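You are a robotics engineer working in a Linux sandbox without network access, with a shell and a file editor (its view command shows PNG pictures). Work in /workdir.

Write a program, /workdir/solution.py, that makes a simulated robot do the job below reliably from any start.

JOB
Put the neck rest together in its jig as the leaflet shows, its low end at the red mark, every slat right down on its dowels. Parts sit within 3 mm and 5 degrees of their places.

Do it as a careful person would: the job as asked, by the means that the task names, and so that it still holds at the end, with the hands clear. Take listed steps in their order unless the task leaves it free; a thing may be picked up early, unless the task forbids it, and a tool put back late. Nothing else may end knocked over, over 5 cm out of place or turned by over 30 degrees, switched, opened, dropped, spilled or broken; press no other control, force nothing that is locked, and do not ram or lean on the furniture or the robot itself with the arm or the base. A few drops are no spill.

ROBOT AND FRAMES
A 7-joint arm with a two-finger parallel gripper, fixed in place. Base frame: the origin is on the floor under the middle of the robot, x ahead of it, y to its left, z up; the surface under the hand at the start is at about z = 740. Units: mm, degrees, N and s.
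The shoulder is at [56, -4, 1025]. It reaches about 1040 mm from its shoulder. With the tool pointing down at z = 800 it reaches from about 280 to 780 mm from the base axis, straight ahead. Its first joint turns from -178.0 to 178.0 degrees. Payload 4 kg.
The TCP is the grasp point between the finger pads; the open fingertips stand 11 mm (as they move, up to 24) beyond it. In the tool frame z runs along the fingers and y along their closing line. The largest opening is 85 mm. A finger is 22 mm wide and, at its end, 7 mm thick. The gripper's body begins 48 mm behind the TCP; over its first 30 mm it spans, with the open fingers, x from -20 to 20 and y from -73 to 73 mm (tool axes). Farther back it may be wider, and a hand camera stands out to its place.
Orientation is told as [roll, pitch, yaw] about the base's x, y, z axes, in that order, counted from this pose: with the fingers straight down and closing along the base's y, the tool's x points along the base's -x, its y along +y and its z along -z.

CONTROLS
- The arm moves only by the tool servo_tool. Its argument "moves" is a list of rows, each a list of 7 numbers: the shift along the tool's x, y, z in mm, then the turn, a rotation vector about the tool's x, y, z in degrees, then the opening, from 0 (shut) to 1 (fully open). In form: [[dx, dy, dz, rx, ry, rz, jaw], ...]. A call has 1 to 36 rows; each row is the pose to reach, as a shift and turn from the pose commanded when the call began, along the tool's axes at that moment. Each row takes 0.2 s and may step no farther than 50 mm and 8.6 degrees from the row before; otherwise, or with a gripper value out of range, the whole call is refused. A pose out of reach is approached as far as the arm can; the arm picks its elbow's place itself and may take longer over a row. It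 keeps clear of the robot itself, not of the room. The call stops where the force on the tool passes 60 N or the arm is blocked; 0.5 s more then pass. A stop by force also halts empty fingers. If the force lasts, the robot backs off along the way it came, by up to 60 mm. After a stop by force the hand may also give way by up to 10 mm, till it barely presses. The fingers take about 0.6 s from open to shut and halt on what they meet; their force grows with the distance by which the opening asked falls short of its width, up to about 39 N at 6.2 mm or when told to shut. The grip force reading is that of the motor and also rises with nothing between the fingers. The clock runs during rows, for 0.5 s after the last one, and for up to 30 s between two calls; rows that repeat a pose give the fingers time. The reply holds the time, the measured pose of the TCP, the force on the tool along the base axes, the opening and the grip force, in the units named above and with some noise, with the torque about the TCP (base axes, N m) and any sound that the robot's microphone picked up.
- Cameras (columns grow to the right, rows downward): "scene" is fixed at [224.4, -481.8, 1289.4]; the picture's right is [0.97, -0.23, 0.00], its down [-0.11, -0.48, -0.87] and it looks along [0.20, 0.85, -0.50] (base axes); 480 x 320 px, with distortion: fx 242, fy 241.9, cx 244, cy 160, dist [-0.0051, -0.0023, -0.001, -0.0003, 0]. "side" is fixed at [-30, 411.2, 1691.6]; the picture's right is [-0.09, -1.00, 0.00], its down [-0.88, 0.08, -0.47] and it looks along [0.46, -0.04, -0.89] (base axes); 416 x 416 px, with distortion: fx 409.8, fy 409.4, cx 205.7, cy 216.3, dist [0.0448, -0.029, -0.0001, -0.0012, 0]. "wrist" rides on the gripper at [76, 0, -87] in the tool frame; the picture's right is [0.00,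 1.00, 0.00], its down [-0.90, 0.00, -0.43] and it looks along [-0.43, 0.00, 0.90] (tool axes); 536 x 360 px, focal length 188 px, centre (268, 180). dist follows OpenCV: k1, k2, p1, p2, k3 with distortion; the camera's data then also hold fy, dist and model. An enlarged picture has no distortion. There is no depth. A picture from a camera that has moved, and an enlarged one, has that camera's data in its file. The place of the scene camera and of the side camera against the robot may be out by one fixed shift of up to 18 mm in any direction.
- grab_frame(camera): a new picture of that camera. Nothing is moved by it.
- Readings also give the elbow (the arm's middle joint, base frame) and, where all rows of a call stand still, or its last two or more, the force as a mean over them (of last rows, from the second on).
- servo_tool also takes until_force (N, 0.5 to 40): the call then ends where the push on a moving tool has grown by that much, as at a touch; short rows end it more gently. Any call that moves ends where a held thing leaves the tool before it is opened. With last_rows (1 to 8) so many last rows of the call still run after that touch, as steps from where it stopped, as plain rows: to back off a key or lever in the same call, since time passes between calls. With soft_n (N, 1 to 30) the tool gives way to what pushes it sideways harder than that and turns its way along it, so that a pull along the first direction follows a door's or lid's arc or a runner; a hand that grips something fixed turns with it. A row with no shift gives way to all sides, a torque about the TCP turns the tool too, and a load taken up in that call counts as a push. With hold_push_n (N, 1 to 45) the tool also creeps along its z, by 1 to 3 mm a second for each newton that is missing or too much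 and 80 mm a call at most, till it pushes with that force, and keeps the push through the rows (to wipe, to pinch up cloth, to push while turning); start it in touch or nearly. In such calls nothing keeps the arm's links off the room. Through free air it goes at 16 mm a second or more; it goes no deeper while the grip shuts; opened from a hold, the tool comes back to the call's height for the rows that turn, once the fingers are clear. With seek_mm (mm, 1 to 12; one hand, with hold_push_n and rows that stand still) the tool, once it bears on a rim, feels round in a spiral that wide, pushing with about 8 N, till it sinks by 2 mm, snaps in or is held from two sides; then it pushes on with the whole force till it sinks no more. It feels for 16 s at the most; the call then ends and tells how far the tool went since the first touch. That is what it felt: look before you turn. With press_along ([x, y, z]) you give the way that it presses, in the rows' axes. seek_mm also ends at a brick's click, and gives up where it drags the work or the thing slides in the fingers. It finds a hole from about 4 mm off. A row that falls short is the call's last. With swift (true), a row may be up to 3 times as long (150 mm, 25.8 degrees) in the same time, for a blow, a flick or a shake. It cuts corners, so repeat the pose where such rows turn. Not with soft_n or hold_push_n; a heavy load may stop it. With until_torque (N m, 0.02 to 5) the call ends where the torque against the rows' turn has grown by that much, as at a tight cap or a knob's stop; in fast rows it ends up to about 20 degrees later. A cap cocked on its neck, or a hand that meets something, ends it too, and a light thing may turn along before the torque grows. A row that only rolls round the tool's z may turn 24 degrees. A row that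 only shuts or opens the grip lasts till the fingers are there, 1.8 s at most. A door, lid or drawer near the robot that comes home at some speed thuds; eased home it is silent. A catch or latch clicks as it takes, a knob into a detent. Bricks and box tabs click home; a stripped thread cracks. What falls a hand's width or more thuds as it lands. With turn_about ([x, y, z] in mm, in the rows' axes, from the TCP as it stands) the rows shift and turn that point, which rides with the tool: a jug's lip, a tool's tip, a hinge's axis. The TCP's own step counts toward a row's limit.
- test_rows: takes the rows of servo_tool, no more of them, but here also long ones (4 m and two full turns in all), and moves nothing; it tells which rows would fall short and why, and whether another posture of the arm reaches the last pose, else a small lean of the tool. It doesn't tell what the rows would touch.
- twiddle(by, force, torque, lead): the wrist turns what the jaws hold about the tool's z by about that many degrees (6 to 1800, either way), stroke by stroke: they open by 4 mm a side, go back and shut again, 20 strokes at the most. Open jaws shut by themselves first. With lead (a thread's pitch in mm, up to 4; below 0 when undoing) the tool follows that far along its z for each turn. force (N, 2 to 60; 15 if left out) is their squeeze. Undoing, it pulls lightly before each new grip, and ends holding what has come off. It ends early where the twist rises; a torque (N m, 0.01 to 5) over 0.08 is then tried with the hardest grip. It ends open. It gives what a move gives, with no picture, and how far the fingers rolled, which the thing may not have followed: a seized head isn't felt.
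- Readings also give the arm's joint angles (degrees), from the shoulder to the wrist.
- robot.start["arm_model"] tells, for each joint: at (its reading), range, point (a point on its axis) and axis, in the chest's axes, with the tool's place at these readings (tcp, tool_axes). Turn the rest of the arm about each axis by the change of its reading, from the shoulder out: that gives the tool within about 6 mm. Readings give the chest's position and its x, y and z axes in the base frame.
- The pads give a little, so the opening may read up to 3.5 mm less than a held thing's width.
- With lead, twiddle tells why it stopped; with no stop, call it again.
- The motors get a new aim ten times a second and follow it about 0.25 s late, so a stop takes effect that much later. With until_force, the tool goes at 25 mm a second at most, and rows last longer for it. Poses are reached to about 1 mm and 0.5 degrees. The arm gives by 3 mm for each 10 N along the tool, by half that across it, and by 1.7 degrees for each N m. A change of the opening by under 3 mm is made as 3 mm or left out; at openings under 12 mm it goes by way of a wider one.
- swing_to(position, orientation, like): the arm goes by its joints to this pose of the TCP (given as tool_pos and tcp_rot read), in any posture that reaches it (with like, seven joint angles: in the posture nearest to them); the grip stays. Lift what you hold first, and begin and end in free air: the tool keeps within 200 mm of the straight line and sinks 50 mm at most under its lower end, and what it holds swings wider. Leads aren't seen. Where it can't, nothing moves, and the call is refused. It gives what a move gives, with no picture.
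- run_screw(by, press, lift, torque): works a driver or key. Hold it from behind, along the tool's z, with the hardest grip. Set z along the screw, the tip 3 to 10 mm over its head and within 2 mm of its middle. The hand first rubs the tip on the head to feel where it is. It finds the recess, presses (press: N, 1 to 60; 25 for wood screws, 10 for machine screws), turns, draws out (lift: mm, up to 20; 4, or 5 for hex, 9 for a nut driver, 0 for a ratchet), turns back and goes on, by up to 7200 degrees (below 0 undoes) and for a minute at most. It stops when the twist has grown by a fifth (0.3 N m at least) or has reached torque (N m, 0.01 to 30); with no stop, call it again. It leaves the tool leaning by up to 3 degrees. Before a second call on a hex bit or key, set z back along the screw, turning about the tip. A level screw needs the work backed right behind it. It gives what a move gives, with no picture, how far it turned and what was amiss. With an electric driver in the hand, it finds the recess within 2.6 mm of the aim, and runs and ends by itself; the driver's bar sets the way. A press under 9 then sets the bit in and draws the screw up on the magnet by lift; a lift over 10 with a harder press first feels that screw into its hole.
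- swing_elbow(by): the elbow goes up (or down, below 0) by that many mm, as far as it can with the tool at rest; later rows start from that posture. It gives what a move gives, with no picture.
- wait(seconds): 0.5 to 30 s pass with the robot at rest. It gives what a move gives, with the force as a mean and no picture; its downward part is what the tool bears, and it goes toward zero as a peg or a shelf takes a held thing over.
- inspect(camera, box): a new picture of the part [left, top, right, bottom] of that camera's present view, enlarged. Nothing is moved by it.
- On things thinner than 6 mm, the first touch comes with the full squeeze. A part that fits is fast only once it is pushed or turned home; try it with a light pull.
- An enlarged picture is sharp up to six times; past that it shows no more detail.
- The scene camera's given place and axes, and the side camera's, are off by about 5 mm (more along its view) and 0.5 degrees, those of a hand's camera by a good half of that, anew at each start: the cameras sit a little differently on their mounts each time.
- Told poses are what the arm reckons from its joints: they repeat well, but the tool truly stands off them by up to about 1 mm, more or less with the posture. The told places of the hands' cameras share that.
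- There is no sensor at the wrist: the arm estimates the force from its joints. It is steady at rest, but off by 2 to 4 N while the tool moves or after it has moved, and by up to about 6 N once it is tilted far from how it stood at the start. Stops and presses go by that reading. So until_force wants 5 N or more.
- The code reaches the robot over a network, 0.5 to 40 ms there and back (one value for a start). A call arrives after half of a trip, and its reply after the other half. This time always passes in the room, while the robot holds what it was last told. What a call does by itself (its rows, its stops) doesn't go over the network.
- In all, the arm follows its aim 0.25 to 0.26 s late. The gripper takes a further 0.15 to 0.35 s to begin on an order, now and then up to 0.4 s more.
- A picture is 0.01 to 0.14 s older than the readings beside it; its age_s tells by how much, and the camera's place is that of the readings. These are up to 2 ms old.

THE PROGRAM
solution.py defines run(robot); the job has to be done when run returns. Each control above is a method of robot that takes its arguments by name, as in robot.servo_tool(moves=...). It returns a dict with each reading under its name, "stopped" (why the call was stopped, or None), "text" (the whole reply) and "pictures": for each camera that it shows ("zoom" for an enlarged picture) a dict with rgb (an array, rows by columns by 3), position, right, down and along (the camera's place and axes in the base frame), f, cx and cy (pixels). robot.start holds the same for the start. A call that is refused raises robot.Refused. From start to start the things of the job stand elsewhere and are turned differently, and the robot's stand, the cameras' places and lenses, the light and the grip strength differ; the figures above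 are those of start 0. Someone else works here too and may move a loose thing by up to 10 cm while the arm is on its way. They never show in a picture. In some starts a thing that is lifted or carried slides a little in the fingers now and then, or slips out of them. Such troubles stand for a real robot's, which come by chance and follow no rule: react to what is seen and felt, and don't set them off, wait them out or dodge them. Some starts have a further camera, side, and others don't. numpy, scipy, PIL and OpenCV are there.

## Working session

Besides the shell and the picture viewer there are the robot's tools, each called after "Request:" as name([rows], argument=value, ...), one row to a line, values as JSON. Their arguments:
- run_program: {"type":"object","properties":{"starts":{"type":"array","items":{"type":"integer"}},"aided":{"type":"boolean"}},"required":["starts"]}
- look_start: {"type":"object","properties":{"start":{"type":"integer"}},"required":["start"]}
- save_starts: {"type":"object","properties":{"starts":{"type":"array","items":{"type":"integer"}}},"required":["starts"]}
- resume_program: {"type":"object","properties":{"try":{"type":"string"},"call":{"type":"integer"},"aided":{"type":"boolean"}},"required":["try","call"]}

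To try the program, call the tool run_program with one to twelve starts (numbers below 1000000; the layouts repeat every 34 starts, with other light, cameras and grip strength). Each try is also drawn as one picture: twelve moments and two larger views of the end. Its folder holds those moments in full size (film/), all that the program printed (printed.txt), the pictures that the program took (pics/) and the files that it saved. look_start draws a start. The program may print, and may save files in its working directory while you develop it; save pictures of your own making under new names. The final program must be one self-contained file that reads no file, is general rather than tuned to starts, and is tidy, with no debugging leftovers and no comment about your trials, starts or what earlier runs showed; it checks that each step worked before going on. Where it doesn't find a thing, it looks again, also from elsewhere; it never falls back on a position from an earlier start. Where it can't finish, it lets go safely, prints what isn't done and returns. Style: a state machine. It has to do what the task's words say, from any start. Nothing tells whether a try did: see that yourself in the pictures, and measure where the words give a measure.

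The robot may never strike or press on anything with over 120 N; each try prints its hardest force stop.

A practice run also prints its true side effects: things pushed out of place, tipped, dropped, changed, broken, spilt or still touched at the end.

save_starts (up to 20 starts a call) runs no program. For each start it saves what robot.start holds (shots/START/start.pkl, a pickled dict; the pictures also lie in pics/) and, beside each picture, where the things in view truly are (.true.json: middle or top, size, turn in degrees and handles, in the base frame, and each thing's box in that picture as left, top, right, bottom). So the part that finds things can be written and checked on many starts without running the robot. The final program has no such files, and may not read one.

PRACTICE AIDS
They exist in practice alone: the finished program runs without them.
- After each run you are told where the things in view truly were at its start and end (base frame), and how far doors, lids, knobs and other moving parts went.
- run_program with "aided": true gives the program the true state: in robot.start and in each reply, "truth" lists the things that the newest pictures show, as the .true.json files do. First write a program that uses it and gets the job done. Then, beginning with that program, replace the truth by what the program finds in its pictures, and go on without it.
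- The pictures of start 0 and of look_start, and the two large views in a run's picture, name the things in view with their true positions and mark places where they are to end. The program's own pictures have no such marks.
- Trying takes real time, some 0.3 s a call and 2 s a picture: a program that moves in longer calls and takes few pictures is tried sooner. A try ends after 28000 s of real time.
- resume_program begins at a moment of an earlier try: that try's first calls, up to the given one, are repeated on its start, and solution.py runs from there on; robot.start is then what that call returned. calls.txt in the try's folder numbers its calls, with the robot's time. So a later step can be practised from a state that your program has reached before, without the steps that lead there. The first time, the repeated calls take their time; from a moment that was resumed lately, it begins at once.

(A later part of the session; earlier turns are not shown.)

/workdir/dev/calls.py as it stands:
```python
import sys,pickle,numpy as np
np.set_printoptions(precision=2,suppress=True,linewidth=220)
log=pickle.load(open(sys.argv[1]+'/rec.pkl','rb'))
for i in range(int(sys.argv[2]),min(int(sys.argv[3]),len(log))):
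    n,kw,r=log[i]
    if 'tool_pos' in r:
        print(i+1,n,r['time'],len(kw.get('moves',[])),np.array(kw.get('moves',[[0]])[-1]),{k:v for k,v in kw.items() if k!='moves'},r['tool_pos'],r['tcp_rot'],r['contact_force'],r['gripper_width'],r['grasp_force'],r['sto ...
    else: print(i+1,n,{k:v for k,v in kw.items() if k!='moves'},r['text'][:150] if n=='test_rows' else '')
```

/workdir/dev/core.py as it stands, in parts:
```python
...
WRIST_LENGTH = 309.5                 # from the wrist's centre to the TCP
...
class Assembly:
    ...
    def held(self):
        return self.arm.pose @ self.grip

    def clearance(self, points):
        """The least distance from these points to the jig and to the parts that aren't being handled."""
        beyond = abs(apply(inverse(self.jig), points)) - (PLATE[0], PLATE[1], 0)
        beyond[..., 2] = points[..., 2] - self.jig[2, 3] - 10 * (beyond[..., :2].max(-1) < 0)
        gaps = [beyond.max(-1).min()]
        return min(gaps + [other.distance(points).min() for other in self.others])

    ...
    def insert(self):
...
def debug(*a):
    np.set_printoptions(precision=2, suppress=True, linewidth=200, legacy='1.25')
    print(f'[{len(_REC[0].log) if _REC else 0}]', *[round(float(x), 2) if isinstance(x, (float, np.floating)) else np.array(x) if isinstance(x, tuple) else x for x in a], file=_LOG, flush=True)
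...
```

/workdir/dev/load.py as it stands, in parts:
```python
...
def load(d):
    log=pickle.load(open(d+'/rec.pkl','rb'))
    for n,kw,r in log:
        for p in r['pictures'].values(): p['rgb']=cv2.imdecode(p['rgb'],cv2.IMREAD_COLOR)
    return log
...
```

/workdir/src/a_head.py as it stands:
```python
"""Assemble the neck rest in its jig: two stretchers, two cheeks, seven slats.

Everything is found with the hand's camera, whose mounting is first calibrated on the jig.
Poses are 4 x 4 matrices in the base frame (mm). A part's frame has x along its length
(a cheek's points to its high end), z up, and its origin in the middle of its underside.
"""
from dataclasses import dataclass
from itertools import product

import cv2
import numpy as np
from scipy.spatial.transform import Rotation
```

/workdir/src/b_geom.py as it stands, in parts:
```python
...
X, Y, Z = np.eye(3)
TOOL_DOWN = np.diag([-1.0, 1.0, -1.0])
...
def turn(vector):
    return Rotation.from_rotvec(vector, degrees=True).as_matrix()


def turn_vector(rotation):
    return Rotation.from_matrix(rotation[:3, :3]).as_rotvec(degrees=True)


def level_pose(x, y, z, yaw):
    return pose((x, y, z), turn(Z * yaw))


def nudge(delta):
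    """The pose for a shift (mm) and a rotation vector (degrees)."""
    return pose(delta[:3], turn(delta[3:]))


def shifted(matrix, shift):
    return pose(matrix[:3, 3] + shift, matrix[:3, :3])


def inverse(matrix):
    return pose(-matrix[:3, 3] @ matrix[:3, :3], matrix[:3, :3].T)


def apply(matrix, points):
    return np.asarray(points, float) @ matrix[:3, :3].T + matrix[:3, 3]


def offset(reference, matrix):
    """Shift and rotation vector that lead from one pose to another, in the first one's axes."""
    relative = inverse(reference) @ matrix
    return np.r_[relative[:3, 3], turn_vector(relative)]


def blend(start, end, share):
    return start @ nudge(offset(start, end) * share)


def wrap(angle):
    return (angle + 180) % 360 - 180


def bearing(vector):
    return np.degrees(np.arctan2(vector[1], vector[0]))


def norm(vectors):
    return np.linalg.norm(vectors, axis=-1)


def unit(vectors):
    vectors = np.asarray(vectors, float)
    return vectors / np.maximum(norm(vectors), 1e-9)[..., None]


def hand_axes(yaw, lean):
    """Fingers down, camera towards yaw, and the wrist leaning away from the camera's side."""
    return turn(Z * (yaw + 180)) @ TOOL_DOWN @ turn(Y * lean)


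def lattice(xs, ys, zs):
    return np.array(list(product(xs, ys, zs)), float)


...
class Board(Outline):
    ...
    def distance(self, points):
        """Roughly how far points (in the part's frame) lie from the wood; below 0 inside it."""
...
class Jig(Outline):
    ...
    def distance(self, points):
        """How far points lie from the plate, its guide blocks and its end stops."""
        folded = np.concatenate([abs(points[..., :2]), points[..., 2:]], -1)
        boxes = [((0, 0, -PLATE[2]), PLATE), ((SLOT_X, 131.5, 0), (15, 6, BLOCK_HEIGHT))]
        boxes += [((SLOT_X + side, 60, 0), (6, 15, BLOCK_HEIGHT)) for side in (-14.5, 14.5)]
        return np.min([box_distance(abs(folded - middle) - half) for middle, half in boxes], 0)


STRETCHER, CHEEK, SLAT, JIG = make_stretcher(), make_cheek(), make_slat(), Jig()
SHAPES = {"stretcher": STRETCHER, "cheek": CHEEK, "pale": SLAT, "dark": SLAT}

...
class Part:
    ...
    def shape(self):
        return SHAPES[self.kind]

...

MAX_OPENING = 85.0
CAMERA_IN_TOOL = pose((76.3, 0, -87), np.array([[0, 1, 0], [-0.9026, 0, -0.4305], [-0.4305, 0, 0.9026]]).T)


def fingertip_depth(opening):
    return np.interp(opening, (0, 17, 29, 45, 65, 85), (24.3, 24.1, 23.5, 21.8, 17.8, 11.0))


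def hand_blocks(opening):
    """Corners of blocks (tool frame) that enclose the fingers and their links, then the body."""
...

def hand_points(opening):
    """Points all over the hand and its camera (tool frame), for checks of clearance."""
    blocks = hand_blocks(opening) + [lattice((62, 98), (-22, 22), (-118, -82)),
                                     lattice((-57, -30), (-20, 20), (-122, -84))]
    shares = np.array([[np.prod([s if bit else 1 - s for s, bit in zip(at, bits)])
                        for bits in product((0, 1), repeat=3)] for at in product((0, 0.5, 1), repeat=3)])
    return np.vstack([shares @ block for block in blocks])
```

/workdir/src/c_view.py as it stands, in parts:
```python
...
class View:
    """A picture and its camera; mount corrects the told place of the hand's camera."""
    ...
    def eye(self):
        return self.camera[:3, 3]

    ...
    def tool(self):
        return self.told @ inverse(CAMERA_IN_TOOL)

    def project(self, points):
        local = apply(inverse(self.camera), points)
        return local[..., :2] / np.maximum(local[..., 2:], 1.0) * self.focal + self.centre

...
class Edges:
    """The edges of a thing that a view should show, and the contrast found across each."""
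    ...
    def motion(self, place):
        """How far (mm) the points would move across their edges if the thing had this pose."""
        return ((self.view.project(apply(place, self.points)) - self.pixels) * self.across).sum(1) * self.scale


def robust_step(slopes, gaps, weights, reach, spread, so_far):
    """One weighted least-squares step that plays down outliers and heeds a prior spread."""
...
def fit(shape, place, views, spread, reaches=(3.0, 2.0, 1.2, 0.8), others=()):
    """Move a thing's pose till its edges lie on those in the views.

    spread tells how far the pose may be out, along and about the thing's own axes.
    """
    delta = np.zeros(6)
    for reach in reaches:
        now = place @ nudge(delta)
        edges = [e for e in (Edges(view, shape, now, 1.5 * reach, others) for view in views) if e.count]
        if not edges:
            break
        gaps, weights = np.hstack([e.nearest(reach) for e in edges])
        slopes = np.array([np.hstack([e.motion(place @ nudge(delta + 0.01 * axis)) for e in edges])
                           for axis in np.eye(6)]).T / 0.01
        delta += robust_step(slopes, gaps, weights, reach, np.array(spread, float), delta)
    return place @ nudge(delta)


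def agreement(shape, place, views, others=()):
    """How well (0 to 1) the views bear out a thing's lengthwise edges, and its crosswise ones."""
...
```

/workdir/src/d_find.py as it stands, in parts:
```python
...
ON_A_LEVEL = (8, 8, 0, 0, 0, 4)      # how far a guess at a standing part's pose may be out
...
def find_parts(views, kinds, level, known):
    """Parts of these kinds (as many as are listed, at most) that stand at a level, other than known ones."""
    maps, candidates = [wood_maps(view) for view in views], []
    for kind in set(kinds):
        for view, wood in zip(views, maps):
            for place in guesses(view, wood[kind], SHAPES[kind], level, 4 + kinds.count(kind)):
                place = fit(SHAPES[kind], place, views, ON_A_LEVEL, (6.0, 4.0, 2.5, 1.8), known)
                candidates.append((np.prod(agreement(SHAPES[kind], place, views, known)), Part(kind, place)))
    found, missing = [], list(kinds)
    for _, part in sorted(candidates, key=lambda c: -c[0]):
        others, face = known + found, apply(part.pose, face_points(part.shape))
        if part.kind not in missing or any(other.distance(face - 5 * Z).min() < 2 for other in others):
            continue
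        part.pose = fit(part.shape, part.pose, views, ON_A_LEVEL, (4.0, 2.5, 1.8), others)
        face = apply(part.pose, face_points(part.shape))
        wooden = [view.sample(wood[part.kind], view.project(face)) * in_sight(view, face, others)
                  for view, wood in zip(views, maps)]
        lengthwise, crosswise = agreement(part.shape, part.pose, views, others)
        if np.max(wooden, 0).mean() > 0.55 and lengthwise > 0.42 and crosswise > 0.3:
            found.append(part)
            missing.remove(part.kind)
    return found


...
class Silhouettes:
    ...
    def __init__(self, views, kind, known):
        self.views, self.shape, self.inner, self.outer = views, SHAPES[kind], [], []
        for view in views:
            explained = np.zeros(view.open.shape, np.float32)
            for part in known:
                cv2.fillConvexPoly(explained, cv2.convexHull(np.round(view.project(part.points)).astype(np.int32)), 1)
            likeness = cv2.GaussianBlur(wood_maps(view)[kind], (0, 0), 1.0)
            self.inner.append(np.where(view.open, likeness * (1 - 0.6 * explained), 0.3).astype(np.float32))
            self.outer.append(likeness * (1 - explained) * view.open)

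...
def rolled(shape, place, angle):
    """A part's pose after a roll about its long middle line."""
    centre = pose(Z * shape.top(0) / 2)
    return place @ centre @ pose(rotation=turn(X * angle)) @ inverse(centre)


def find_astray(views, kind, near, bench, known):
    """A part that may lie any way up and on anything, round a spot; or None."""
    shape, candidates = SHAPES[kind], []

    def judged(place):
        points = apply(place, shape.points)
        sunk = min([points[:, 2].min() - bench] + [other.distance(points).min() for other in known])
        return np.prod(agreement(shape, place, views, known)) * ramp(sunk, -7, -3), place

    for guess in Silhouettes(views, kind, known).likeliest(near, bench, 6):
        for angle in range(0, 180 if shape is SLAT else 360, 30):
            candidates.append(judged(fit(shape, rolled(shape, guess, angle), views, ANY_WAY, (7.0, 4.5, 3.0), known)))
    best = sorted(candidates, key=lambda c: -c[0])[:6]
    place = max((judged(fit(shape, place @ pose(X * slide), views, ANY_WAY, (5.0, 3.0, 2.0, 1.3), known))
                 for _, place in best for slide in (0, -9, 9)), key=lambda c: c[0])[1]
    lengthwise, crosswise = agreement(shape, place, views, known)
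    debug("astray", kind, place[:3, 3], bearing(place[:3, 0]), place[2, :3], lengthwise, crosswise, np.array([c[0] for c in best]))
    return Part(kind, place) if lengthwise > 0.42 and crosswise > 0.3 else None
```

```bash
cd /workdir && cp -r src src_bak_016 && python3 - <<'P'
import re
def sub(f,a,b,cnt=1):
    t=open(f).read(); assert a in t,(f,a); open(f,'w').write(t.replace(a,b,cnt))
g='src/b_geom.py'
sub(g,'''def nudge(delta):''','''def roll(angle):
    return pose(rotation=turn(X * angle))


def nudge(delta):''')
sub(g,'''SHAPES = {"stretcher": STRETCHER, "cheek": CHEEK, "pale": SLAT, "dark": SLAT}''',
 '''SHAPES = {"stretcher": STRETCHER, "cheek": CHEEK, "pale": SLAT, "dark": SLAT, "jig": JIG}''')
t=open(g).read()
i=t.index('def hand_points(opening):')
t=t[:i]+'''@cache
def hand_points(opening):
    """Points all over the hand, its camera and the wrist (tool frame), for checks of clearance."""
    points = []
    for block in hand_blocks(opening) + [lattice((62, 98), (-22, 22), (-118, -82)),
                                         lattice((-57, 57), (-20, 20), (-122, -84)),
                                         lattice((-38, 38), (-38, 38), (-WRIST_LENGTH, -122))]:
        shares = lattice(*(np.linspace(0, 1, 2 + int(norm(block[k] - block[0]) / 21)) for k in (4, 2, 1)))
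        weights = (1 - abs(shares[:, None] - lattice((0, 1), (0, 1), (0, 1)))).prod(2)
        points.append(weights[(shares % 1 == 0).any(1)] @ block)
    return np.vstack(points)


def way_out(tool):
    """The steepest way up that keeps the fingers parallel to the faces between them."""
    return unit(Z - tool[:3, 1] * tool[2, 1])
'''
t=t.replace('MAX_OPENING = 85.0\n','MAX_OPENING = 85.0\nWRIST_LENGTH = 309.5               # from the wrist\'s centre to the TCP\n')
open(g,'w').write(t)
sub('src/a_head.py','from itertools import product','from functools import cache\nfrom itertools import product')

c='src/c_view.py'
sub(c,'''    spread tells how far the pose may be out, along and about the thing's own axes.
    """
    delta = np.zeros(6)
    for reach in reaches:
        now = place @ nudge(delta)
        edges = [e for e in (Edges(view, shape, now, 1.5 * reach, others) for view in views) if e.count]''','''    spread tells how far the pose may be out: along and about level axes with x along the thing.
    """
    frame = level_pose(*place[:3, 3], bearing(place[:3, 0]))
    tilt, delta = inverse(frame) @ place, np.zeros(6)
    for reach in reaches:
        now = frame @ nudge(delta) @ tilt
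        edges = [e for e in (Edges(view, shape, now, 1.5 * reach, others) for view in views) if e.count]''')
sub(c,'''        slopes = np.array([np.hstack([e.motion(place @ nudge(delta + 0.01 * axis)) for e in edges])
                           for axis in np.eye(6)]).T / 0.01
        delta += robust_step(slopes, gaps, weights, reach, np.array(spread, float), delta)
    return place @ nudge(delta)''','''        slopes = np.array([np.hstack([e.motion(frame @ nudge(delta + 0.01 * axis) @ tilt) for e in edges])
                           for axis in np.eye(6)]).T / 0.01
        delta += robust_step(slopes, gaps, weights, reach, np.array(spread, float), delta)
    return frame @ nudge(delta) @ tilt''')

d='src/d_find.py'
sub(d,'''        if part.kind not in missing or any(other.distance(face - 5 * Z).min() < 2 for other in others):
            continue''','''        if part.kind not in missing or any(other.distance(part.points).min() < -4 or
                                           other.distance(face - 5 * Z).min() < 2 for other in others):
            continue''')
sub(d,'''            for part in known:
                cv2.fillConvexPoly(explained, cv2.convexHull(np.round(view.project(part.points)).astype(np.int32)), 1)''',
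'''            for points in (part.points for part in known if part.shape is not JIG):
                cv2.fillConvexPoly(explained, cv2.convexHull(np.round(view.project(points)).astype(np.int32)), 1)''')
sub(d,'''    return place @ centre @ pose(rotation=turn(X * angle)) @ inverse(centre)
''','''    return place @ centre @ roll(angle) @ inverse(centre)


def roll_of(place):
    return np.degrees(np.arctan2(place[2, 1], place[2, 2]))


def resting(shape, middle, yaw, angle, level):
    """The pose of a part that is rolled by an angle and rests on a level, under a given middle."""
    place = pose(rotation=turn(Z * yaw)) @ roll(angle)
    points = apply(place, shape.points)
    return shifted(place, (*(middle - points.mean(0))[:2], level - points[:, 2].min()))
''')
t=open(d).read()
i=t.index('    lengthwise, crosswise = agreement(shape, place, views, known)\n    debug("astray"')
t=t[:i]+'''    if shape is SLAT and place[2, 2] < 0:
        place = rolled(shape, place, 180)
    points = apply(place, shape.points)
    flat = resting(shape, points.mean(0), bearing(place[:3, 0]), 90 * round(roll_of(place) / 90), bench)
    if norm(apply(flat, shape.points) - points).max() < 3:
        place = fit(shape, flat, views, ON_A_LEVEL, others=known)
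    lengthwise, crosswise = agreement(shape, place, views, known)
    debug("astray", kind, place[:3, 3], bearing(place[:3, 0]), place[2, :3], lengthwise, crosswise, np.array([c[0] for c in best]))
    return Part(kind, place) if lengthwise > 0.42 and crosswise > 0.3 else None
'''
open(d,'w').write(t)
P
cat > src/e_arm.py <<'P'
# ----------------------------------------------------------------------------- the arm

UPPER_ARM, FOREARM = 420.8, 314.4
WRIST_REACH = (285.0, 720.0)         # how near and how far the wrist's centre may be from the shoulder


class Trouble(Exception):
    """A step did not go as planned."""


class FellShort(Trouble):
    """A move ended early, though it touched nothing."""


class Arm:
    """Motions and pictures; every move is planned from the measured pose."""

    def __init__(self, robot):
        self.robot = robot
        self.reading = robot.start
        self.jaw = robot.start["gripper_width"]
        self.mount = np.eye(4)
        joints = robot.start["arm_model"]["point"]
        self.shoulder = np.array(robot.start["chest position"]) + (*joints[0][:2], joints[1][2])

    @property
    def pose(self):
        turned = Rotation.from_euler("xyz", self.reading["tcp_rot"], degrees=True).as_matrix()
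        return pose(self.reading["tool_pos"], turned @ TOOL_DOWN)

    @property
    def opening(self):
        return self.reading["gripper_width"]

    def azimuth(self, place):
        return bearing(place[:3, 3] - self.shoulder)

    def twist(self, place):
        """How far the camera's side is turned from pointing straight away from the robot."""
        return wrap(bearing(place[:3, 0]) - self.azimuth(place))

    def posture(self, place):
        """With the elbow up: the upper arm's forward lean, and the wrist's bend inward and sideways."""
        wrist = apply(place, -WRIST_LENGTH * Z) - self.shoulder
        span, side = norm(wrist), unit(np.cross(Z, wrist))
        spread = np.arccos(min((UPPER_ARM ** 2 + span ** 2 - FOREARM ** 2) / (2 * UPPER_ARM * span), 1))
        upper = turn(-side * np.degrees(spread)) @ unit(wrist)
        fore = unit(wrist - UPPER_ARM * upper)
        return (np.degrees(np.arctan2(upper @ np.cross(side, Z), upper[2])),
                np.degrees(np.arctan2(place[:3, 2] @ np.cross(side, fore), place[:3, 2] @ fore)),
                np.degrees(np.arcsin(place[:3, 2] @ side)))

    def reaches(self, place):
        span = norm(apply(place, -WRIST_LENGTH * Z) - self.shoulder)
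        if not WRIST_REACH[0] < span < WRIST_REACH[1] or abs(self.twist(place)) > 140:
            return False
        lean, inward, sideways = self.posture(place)
        return lean > 12 and -0.4 * abs(sideways) < inward < 105

    def strain(self, place):
        """A cost for poses that turn the last joint far, or nearly stretch the wrist straight."""
        return abs(self.twist(place)) / 60 + max(22 - norm(self.posture(place)[1:]), 0) / 4

    def send(self, poses, **options):
        """Run through poses, given as if the tool stood just where it was told to; True if not stopped."""
        start, jaw = self.pose, float(np.clip(self.jaw / MAX_OPENING, 0, 1))
        self.reading = self.robot.servo_tool(moves=[[*offset(start, p).tolist(), jaw] for p in poses], **options)
        if "left the tool" in (self.reading["stopped"] or ""):
            raise Trouble("the part slipped out of the fingers")
        return self.reading["stopped"] is None

    def leg(self, start, end, speed, twist=None):
        """Eased rows from one pose straight to another, turning the way that the wrist can."""
        swing = wrap(self.azimuth(end) - self.azimuth(start))
        yaw = swing + self.twist(end) - (self.twist(start) if twist is None else twist)
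        rest = turn_vector(start[:3, :3].T @ turn(-Z * yaw) @ end[:3, :3])
        shift = end[:3, 3] - start[:3, 3]
        count = int(np.ceil(1.3 * max(norm(shift) / speed, (abs(yaw) + norm(rest)) / 7.0, 0.5)))
        shares = np.arange(1, count + 1) / count
        return [pose(start[:3, 3] + share * shift, turn(Z * yaw * share) @ start[:3, :3] @ turn(rest * share))
                for share in 0.45 * shares + 0.55 * shares ** 2 * (3 - 2 * shares)]

    def path(self, places, speed=40.0):
        return [row for start, end in zip(places, places[1:]) for row in self.leg(start, end, speed)]

    def follow(self, rows):
        """Run rows through free air, in as few calls as they allow."""
        while rows:
            start, count = self.pose, 1
            while count < min(len(rows), 34) and norm(turn_vector(inverse(start) @ rows[count])) < 100:
                count += 1
            batch, rows = rows[:count], rows[count:]
            if not self.send(batch + batch[-1:] * (0 if rows else 2)) and "force" in self.reading["stopped"]:
                raise Trouble("the hand ran into something")
            miss = offset(batch[-1], self.pose)
            if norm(miss[:3]) > 10 or norm(miss[3:]) > 3:
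                raise FellShort("a move fell short")
            rows = rows and self.leg(self.pose, batch[-1], 40.0) + rows

    def move(self, *places, speed=40.0):
        self.follow(self.path([self.pose, *places], speed))

    def settle(self, place):
        """Go to a pose nearby, and trim it till it is about as exact as the arm gets."""
        for _ in range(4):
            miss = offset(place, self.pose)
            if norm(miss[:3]) + 1.5 * norm(miss[3:]) < 1.2:
                return
            self.move(place, speed=20)

    def feel(self, place, force, step=2.5):
        """Go straight to a pose in short rows; True if a touch of that force ended it."""
        start = self.pose
        count = int(np.clip(np.ceil(norm(offset(start, place)[:3]) / step), 1, 34))
        rows = [blend(start, place, (k + 1) / count) for k in range(count)]
        return not self.send(rows + rows[-1:], until_force=force)

    def probe(self, surface, force):
        """Press the shut fingertips on a surface (the xy plane of a pose); returns their height over it."""
        def height():
            return apply(inverse(surface) @ self.pose, lattice((-11, 11), (0,), (fingertip_depth(0),)))[:, 2].min()

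        self.feel(shifted(self.pose, -surface[:3, 2] * (height() + 14)), force)
        pressed = height()
        self.move(shifted(self.pose, surface[:3, 2] * 30), speed=20)
        return pressed

    def jiggle(self, held, nudges):
        """Press a held part down lightly while it makes small moves in its own axes."""
        start = self.pose
        rows = [held @ nudge(np.array(delta, float)) @ inverse(held) @ start for delta in nudges for _ in range(2)]
        self.send(rows + [start] * 3, hold_push_n=10, press_along=(-held[:3, 2] @ start[:3, :3]).tolist())

    def set_jaw(self, opening):
        self.jaw = opening
        self.send([self.pose] * 4)

    def unwind(self):
        """Turn the camera to the far side of the hand, towards the middle of the last joint's range."""
        start = self.pose
        last = self.reading["joint angles"][6]
        twist = last + wrap(self.twist(start) - last)
        self.follow(self.leg(start, pose(start[:3, 3], hand_axes(self.azimuth(start), 0)), 40.0, twist))

    def raise_elbow(self, beyond=0.0):
        """Bring the elbow back up over the hand if it has swung out by more than an angle."""
        if abs(self.reading["joint angles"][2]) > beyond and self.posture(self.pose)[0] > 10:
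            before = self.reading["joint angles"]
            self.reading = self.robot.swing_elbow(by=200)
            debug("elbow", before, self.reading["joint angles"])

    @property
    def contorted(self):
        angles = self.reading["joint angles"]
        return angles[1] < 0 or abs(angles[2]) > 80 or abs(angles[4]) > 100 or angles[5] < 0

    def straighten(self):
        """Swing the joints back to the plain posture, elbow up; this needs free air round the hand."""
        place = self.pose
        self.reading = self.robot.swing_to(position=self.reading["tool_pos"], orientation=self.reading["tcp_rot"],
                                           like=[self.azimuth(place), 20, 0, 90, 0, 70, self.twist(place)])

    def look(self, points=None, margin=15.0):
        """A picture from the hand, enlarged as far as it still holds those of the points above the fingers."""
        if points is not None:
            whole = self.robot.start["pictures"]["wrist"]
            size = np.array(whole["rgb"].shape[1::-1])
            local = apply(inverse(self.pose @ CAMERA_IN_TOOL), points)
            depth = np.maximum(local[:, 2:], 20)
            low = np.clip(((local[:, :2] - margin) / depth * whole["f"]).min(0) + size / 2, 0, size)
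            high = np.clip(((local[:, :2] + margin) / depth * whole["f"]).max(0) + size / 2, 0, size * (1, 0.6))
            half = size / 2 * max(((high - low) / size).max(), 1 / 6)
            if half[0] < 0.45 * size[0]:
                middle = np.clip((low + high) / 2, half, size - half)
                box = [int(v) for v in (*(middle - half), *(middle + half))]
                return View(self.robot.inspect(camera="wrist", box=box)["pictures"]["zoom"], self.mount, self.opening)
        return View(self.robot.grab_frame(camera="wrist")["pictures"]["wrist"], self.mount, self.opening)

    def viewpoint(self, target, yaw, lean, distance):
        """A pose in reach, near the one asked for, that shows a target well above the fingers."""
        sight, side = turn(-Y * 8) @ Z, turn(Z * bearing(target - self.shoulder)) @ Y
        for pull, nearer in sorted(product(range(-32, 50, 4), range(0, 40, 8)), key=lambda c: abs(c[0]) + c[1]):
            axes = turn(-side * pull) @ hand_axes(yaw, lean)
            place = pose(target - axes @ (sight * distance * (1 - nearer / 100) + CAMERA_IN_TOOL[:3, 3]), axes)
            if self.reaches(place) and place[2, 3] > target[2] + 120:
                return place
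        raise Trouble("no viewpoint is in reach")
P
python3 - <<'P'
import sys; sys.path.insert(0,'/workdir/dev')
import numpy as np
FACET=40;S=np.radians([4,10,16,22,22,12,0]);X=np.r_[0,np.cumsum(40*np.cos(S))];X-=X[-1]/2;Z=32+np.r_[0,np.cumsum(40*np.sin(S))]
x=np.linspace(X[0],X[-1],1000);h=np.interp(x,X,Z);print(X,Z,(x*h).sum()/h.sum(),(h*h/2).sum()/h.sum(),h.mean()*267*20/1000)
P
grep -ho "stopped[^|]*" runs/01[56]_*/debug.txt | sort | uniq -c; python3 - <<'P'
import pickle,glob,collections
c=collections.Counter()
for f in glob.glob('/workdir/runs/01[56]*/rec.pkl'):
    for n,kw,r in pickle.load(open(f,'rb')): c[str(r.get('stopped'))[:150]]+=1
for k,v in c.items(): print(v,k)
P
tail -5 runs/016_start2/printed.txt; python3 dev/calls.py runs/016_start2 66 72 j; python3 -c "
import pickle
log=pickle.load(open('runs/016_start2/rec.pkl','rb')); print(log[68][2]['text'])"
```

```text
[-135.52297618  -95.62041417  -56.22810405  -17.77763621   19.30971797
   56.39707215   95.52297618  135.52297618] [32.         34.79025895 41.73618606 52.76168029 67.74594403 82.73020776
 91.0466754  91.0466754 ] 27.409565063241708 34.73819781896029 329.46771456978894
      1 stopped in row 17: the held thing left the tool; the commanded pose is now the measured one
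      1 stopped in row 5: the held thing left the tool; the commanded pose is now the measured one
      1 stopped in row 8: the held thing left the tool; the commanded pose is now the measured one
1908 None
24 stopped in row 10: the force on the tool changed by as much as was asked; the commanded pose now lies on the row's line, as far along as the tool got
1 stopped in row 8: the held thing left the tool; the commanded pose is now the measured one
17 stopped in row 11: the force on the tool changed by as much as was asked; the commanded pose now lies on the row's line, as far along as the tool got
6 stopped in row 12: the force on the tool changed by as much as was asked; the commanded pose now lies on the row's line, as far along as the tool got
1 stopped in row 5: the held thing left the tool; the commanded pose is now the measured one
3 stopped in row 7: the force on the tool changed by as much as was asked; the commanded pose now lies on the row's line, as far along as the tool got
5 stopped in row 9: the force on the tool changed by as much as was asked; the commanded pose now lies on the row's line, as far along as the tool got
1 stopped in row 8: the force on the tool changed by as much as was asked; the commanded pose now lies on the row's line, as far along as the tool got
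1 stopped in row 18: the held thing left the tool; the commanded pose is now the measured one
1 stopped in row 17: the held thing left the tool; the commanded pose is now the measured one
2 stopped in row 6: the force on the tool changed by as much as was asked; the commanded pose now lies on the row's line, as far along as the tool got
1 stopped in row 4: the held thing left the tool; the commanded pose is now the measured one
    state = state()
  File "solution.py", line 1051, in recover
    spot = (self.part.pose if self.grip is None else self.held)[:3, 3] * (1, 1, 0) + Z * (self.bench + 20)
            ^^^^^^^^^^^^^^
AttributeError: 'NoneType' object has no attribute 'pose'
67 servo_tool 119.0 8 [ -32.37   -0.46 -155.75   -0.     -3.4     0.      0.47] {} [295.1, 348.3, 973.2] [-0.2, 15.1, 135.0] [1.1, -2.8, 0.3] 40.0 0.1 None [108.8, 34.8, 68.6, 95.8, -18.1, 70.4, -83.2]
68 inspect {'camera': 'wrist', 'box': [124, 17, 411, 209]} 
69 servo_tool 120.5 20 [-304.45  -96.3   -35.53   25.83    2.11  -87.44    0.35] {} [267.2, 402.2, 964.3] [0.0, 15.7, 152.2] [1.8, -2.4, 0.9] 30.1 0.1 None [111.3, 35.6, 62.5, 93.0, -16.9, 67.2, -76.0]
70 grab_frame {'camera': 'wrist'} 
time: 120.5
tool_pos: [267.2, 402.2, 964.3]
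tcp_rot: [0.0, 15.7, 152.2]
contact_force: [1.8, -2.4, 0.9]
moment: [0.45, 0.1, -0.07]
gripper_width: 30.1
grasp_force: 0.1
joint angles: [111.3, 35.6, 62.5, 93.0, -16.9, 67.2, -76.0]
elbow: [-23.0, 235.9, 1364.1]
out of reach, approached as far as the arm can: row 5 (row 5: the arm would meet the robot's body; short by 13.0 mm and 4.0 degrees)
joints allow a turn about the tool's z of: [0.0, 0.0]
chest position: [-0.1, 0.1, 1024.8]
chest axes: [[1.0, 0.0, 0.0], [0.0, 1.0, 0.0], [0.0, 0.0, 1.0]]
```

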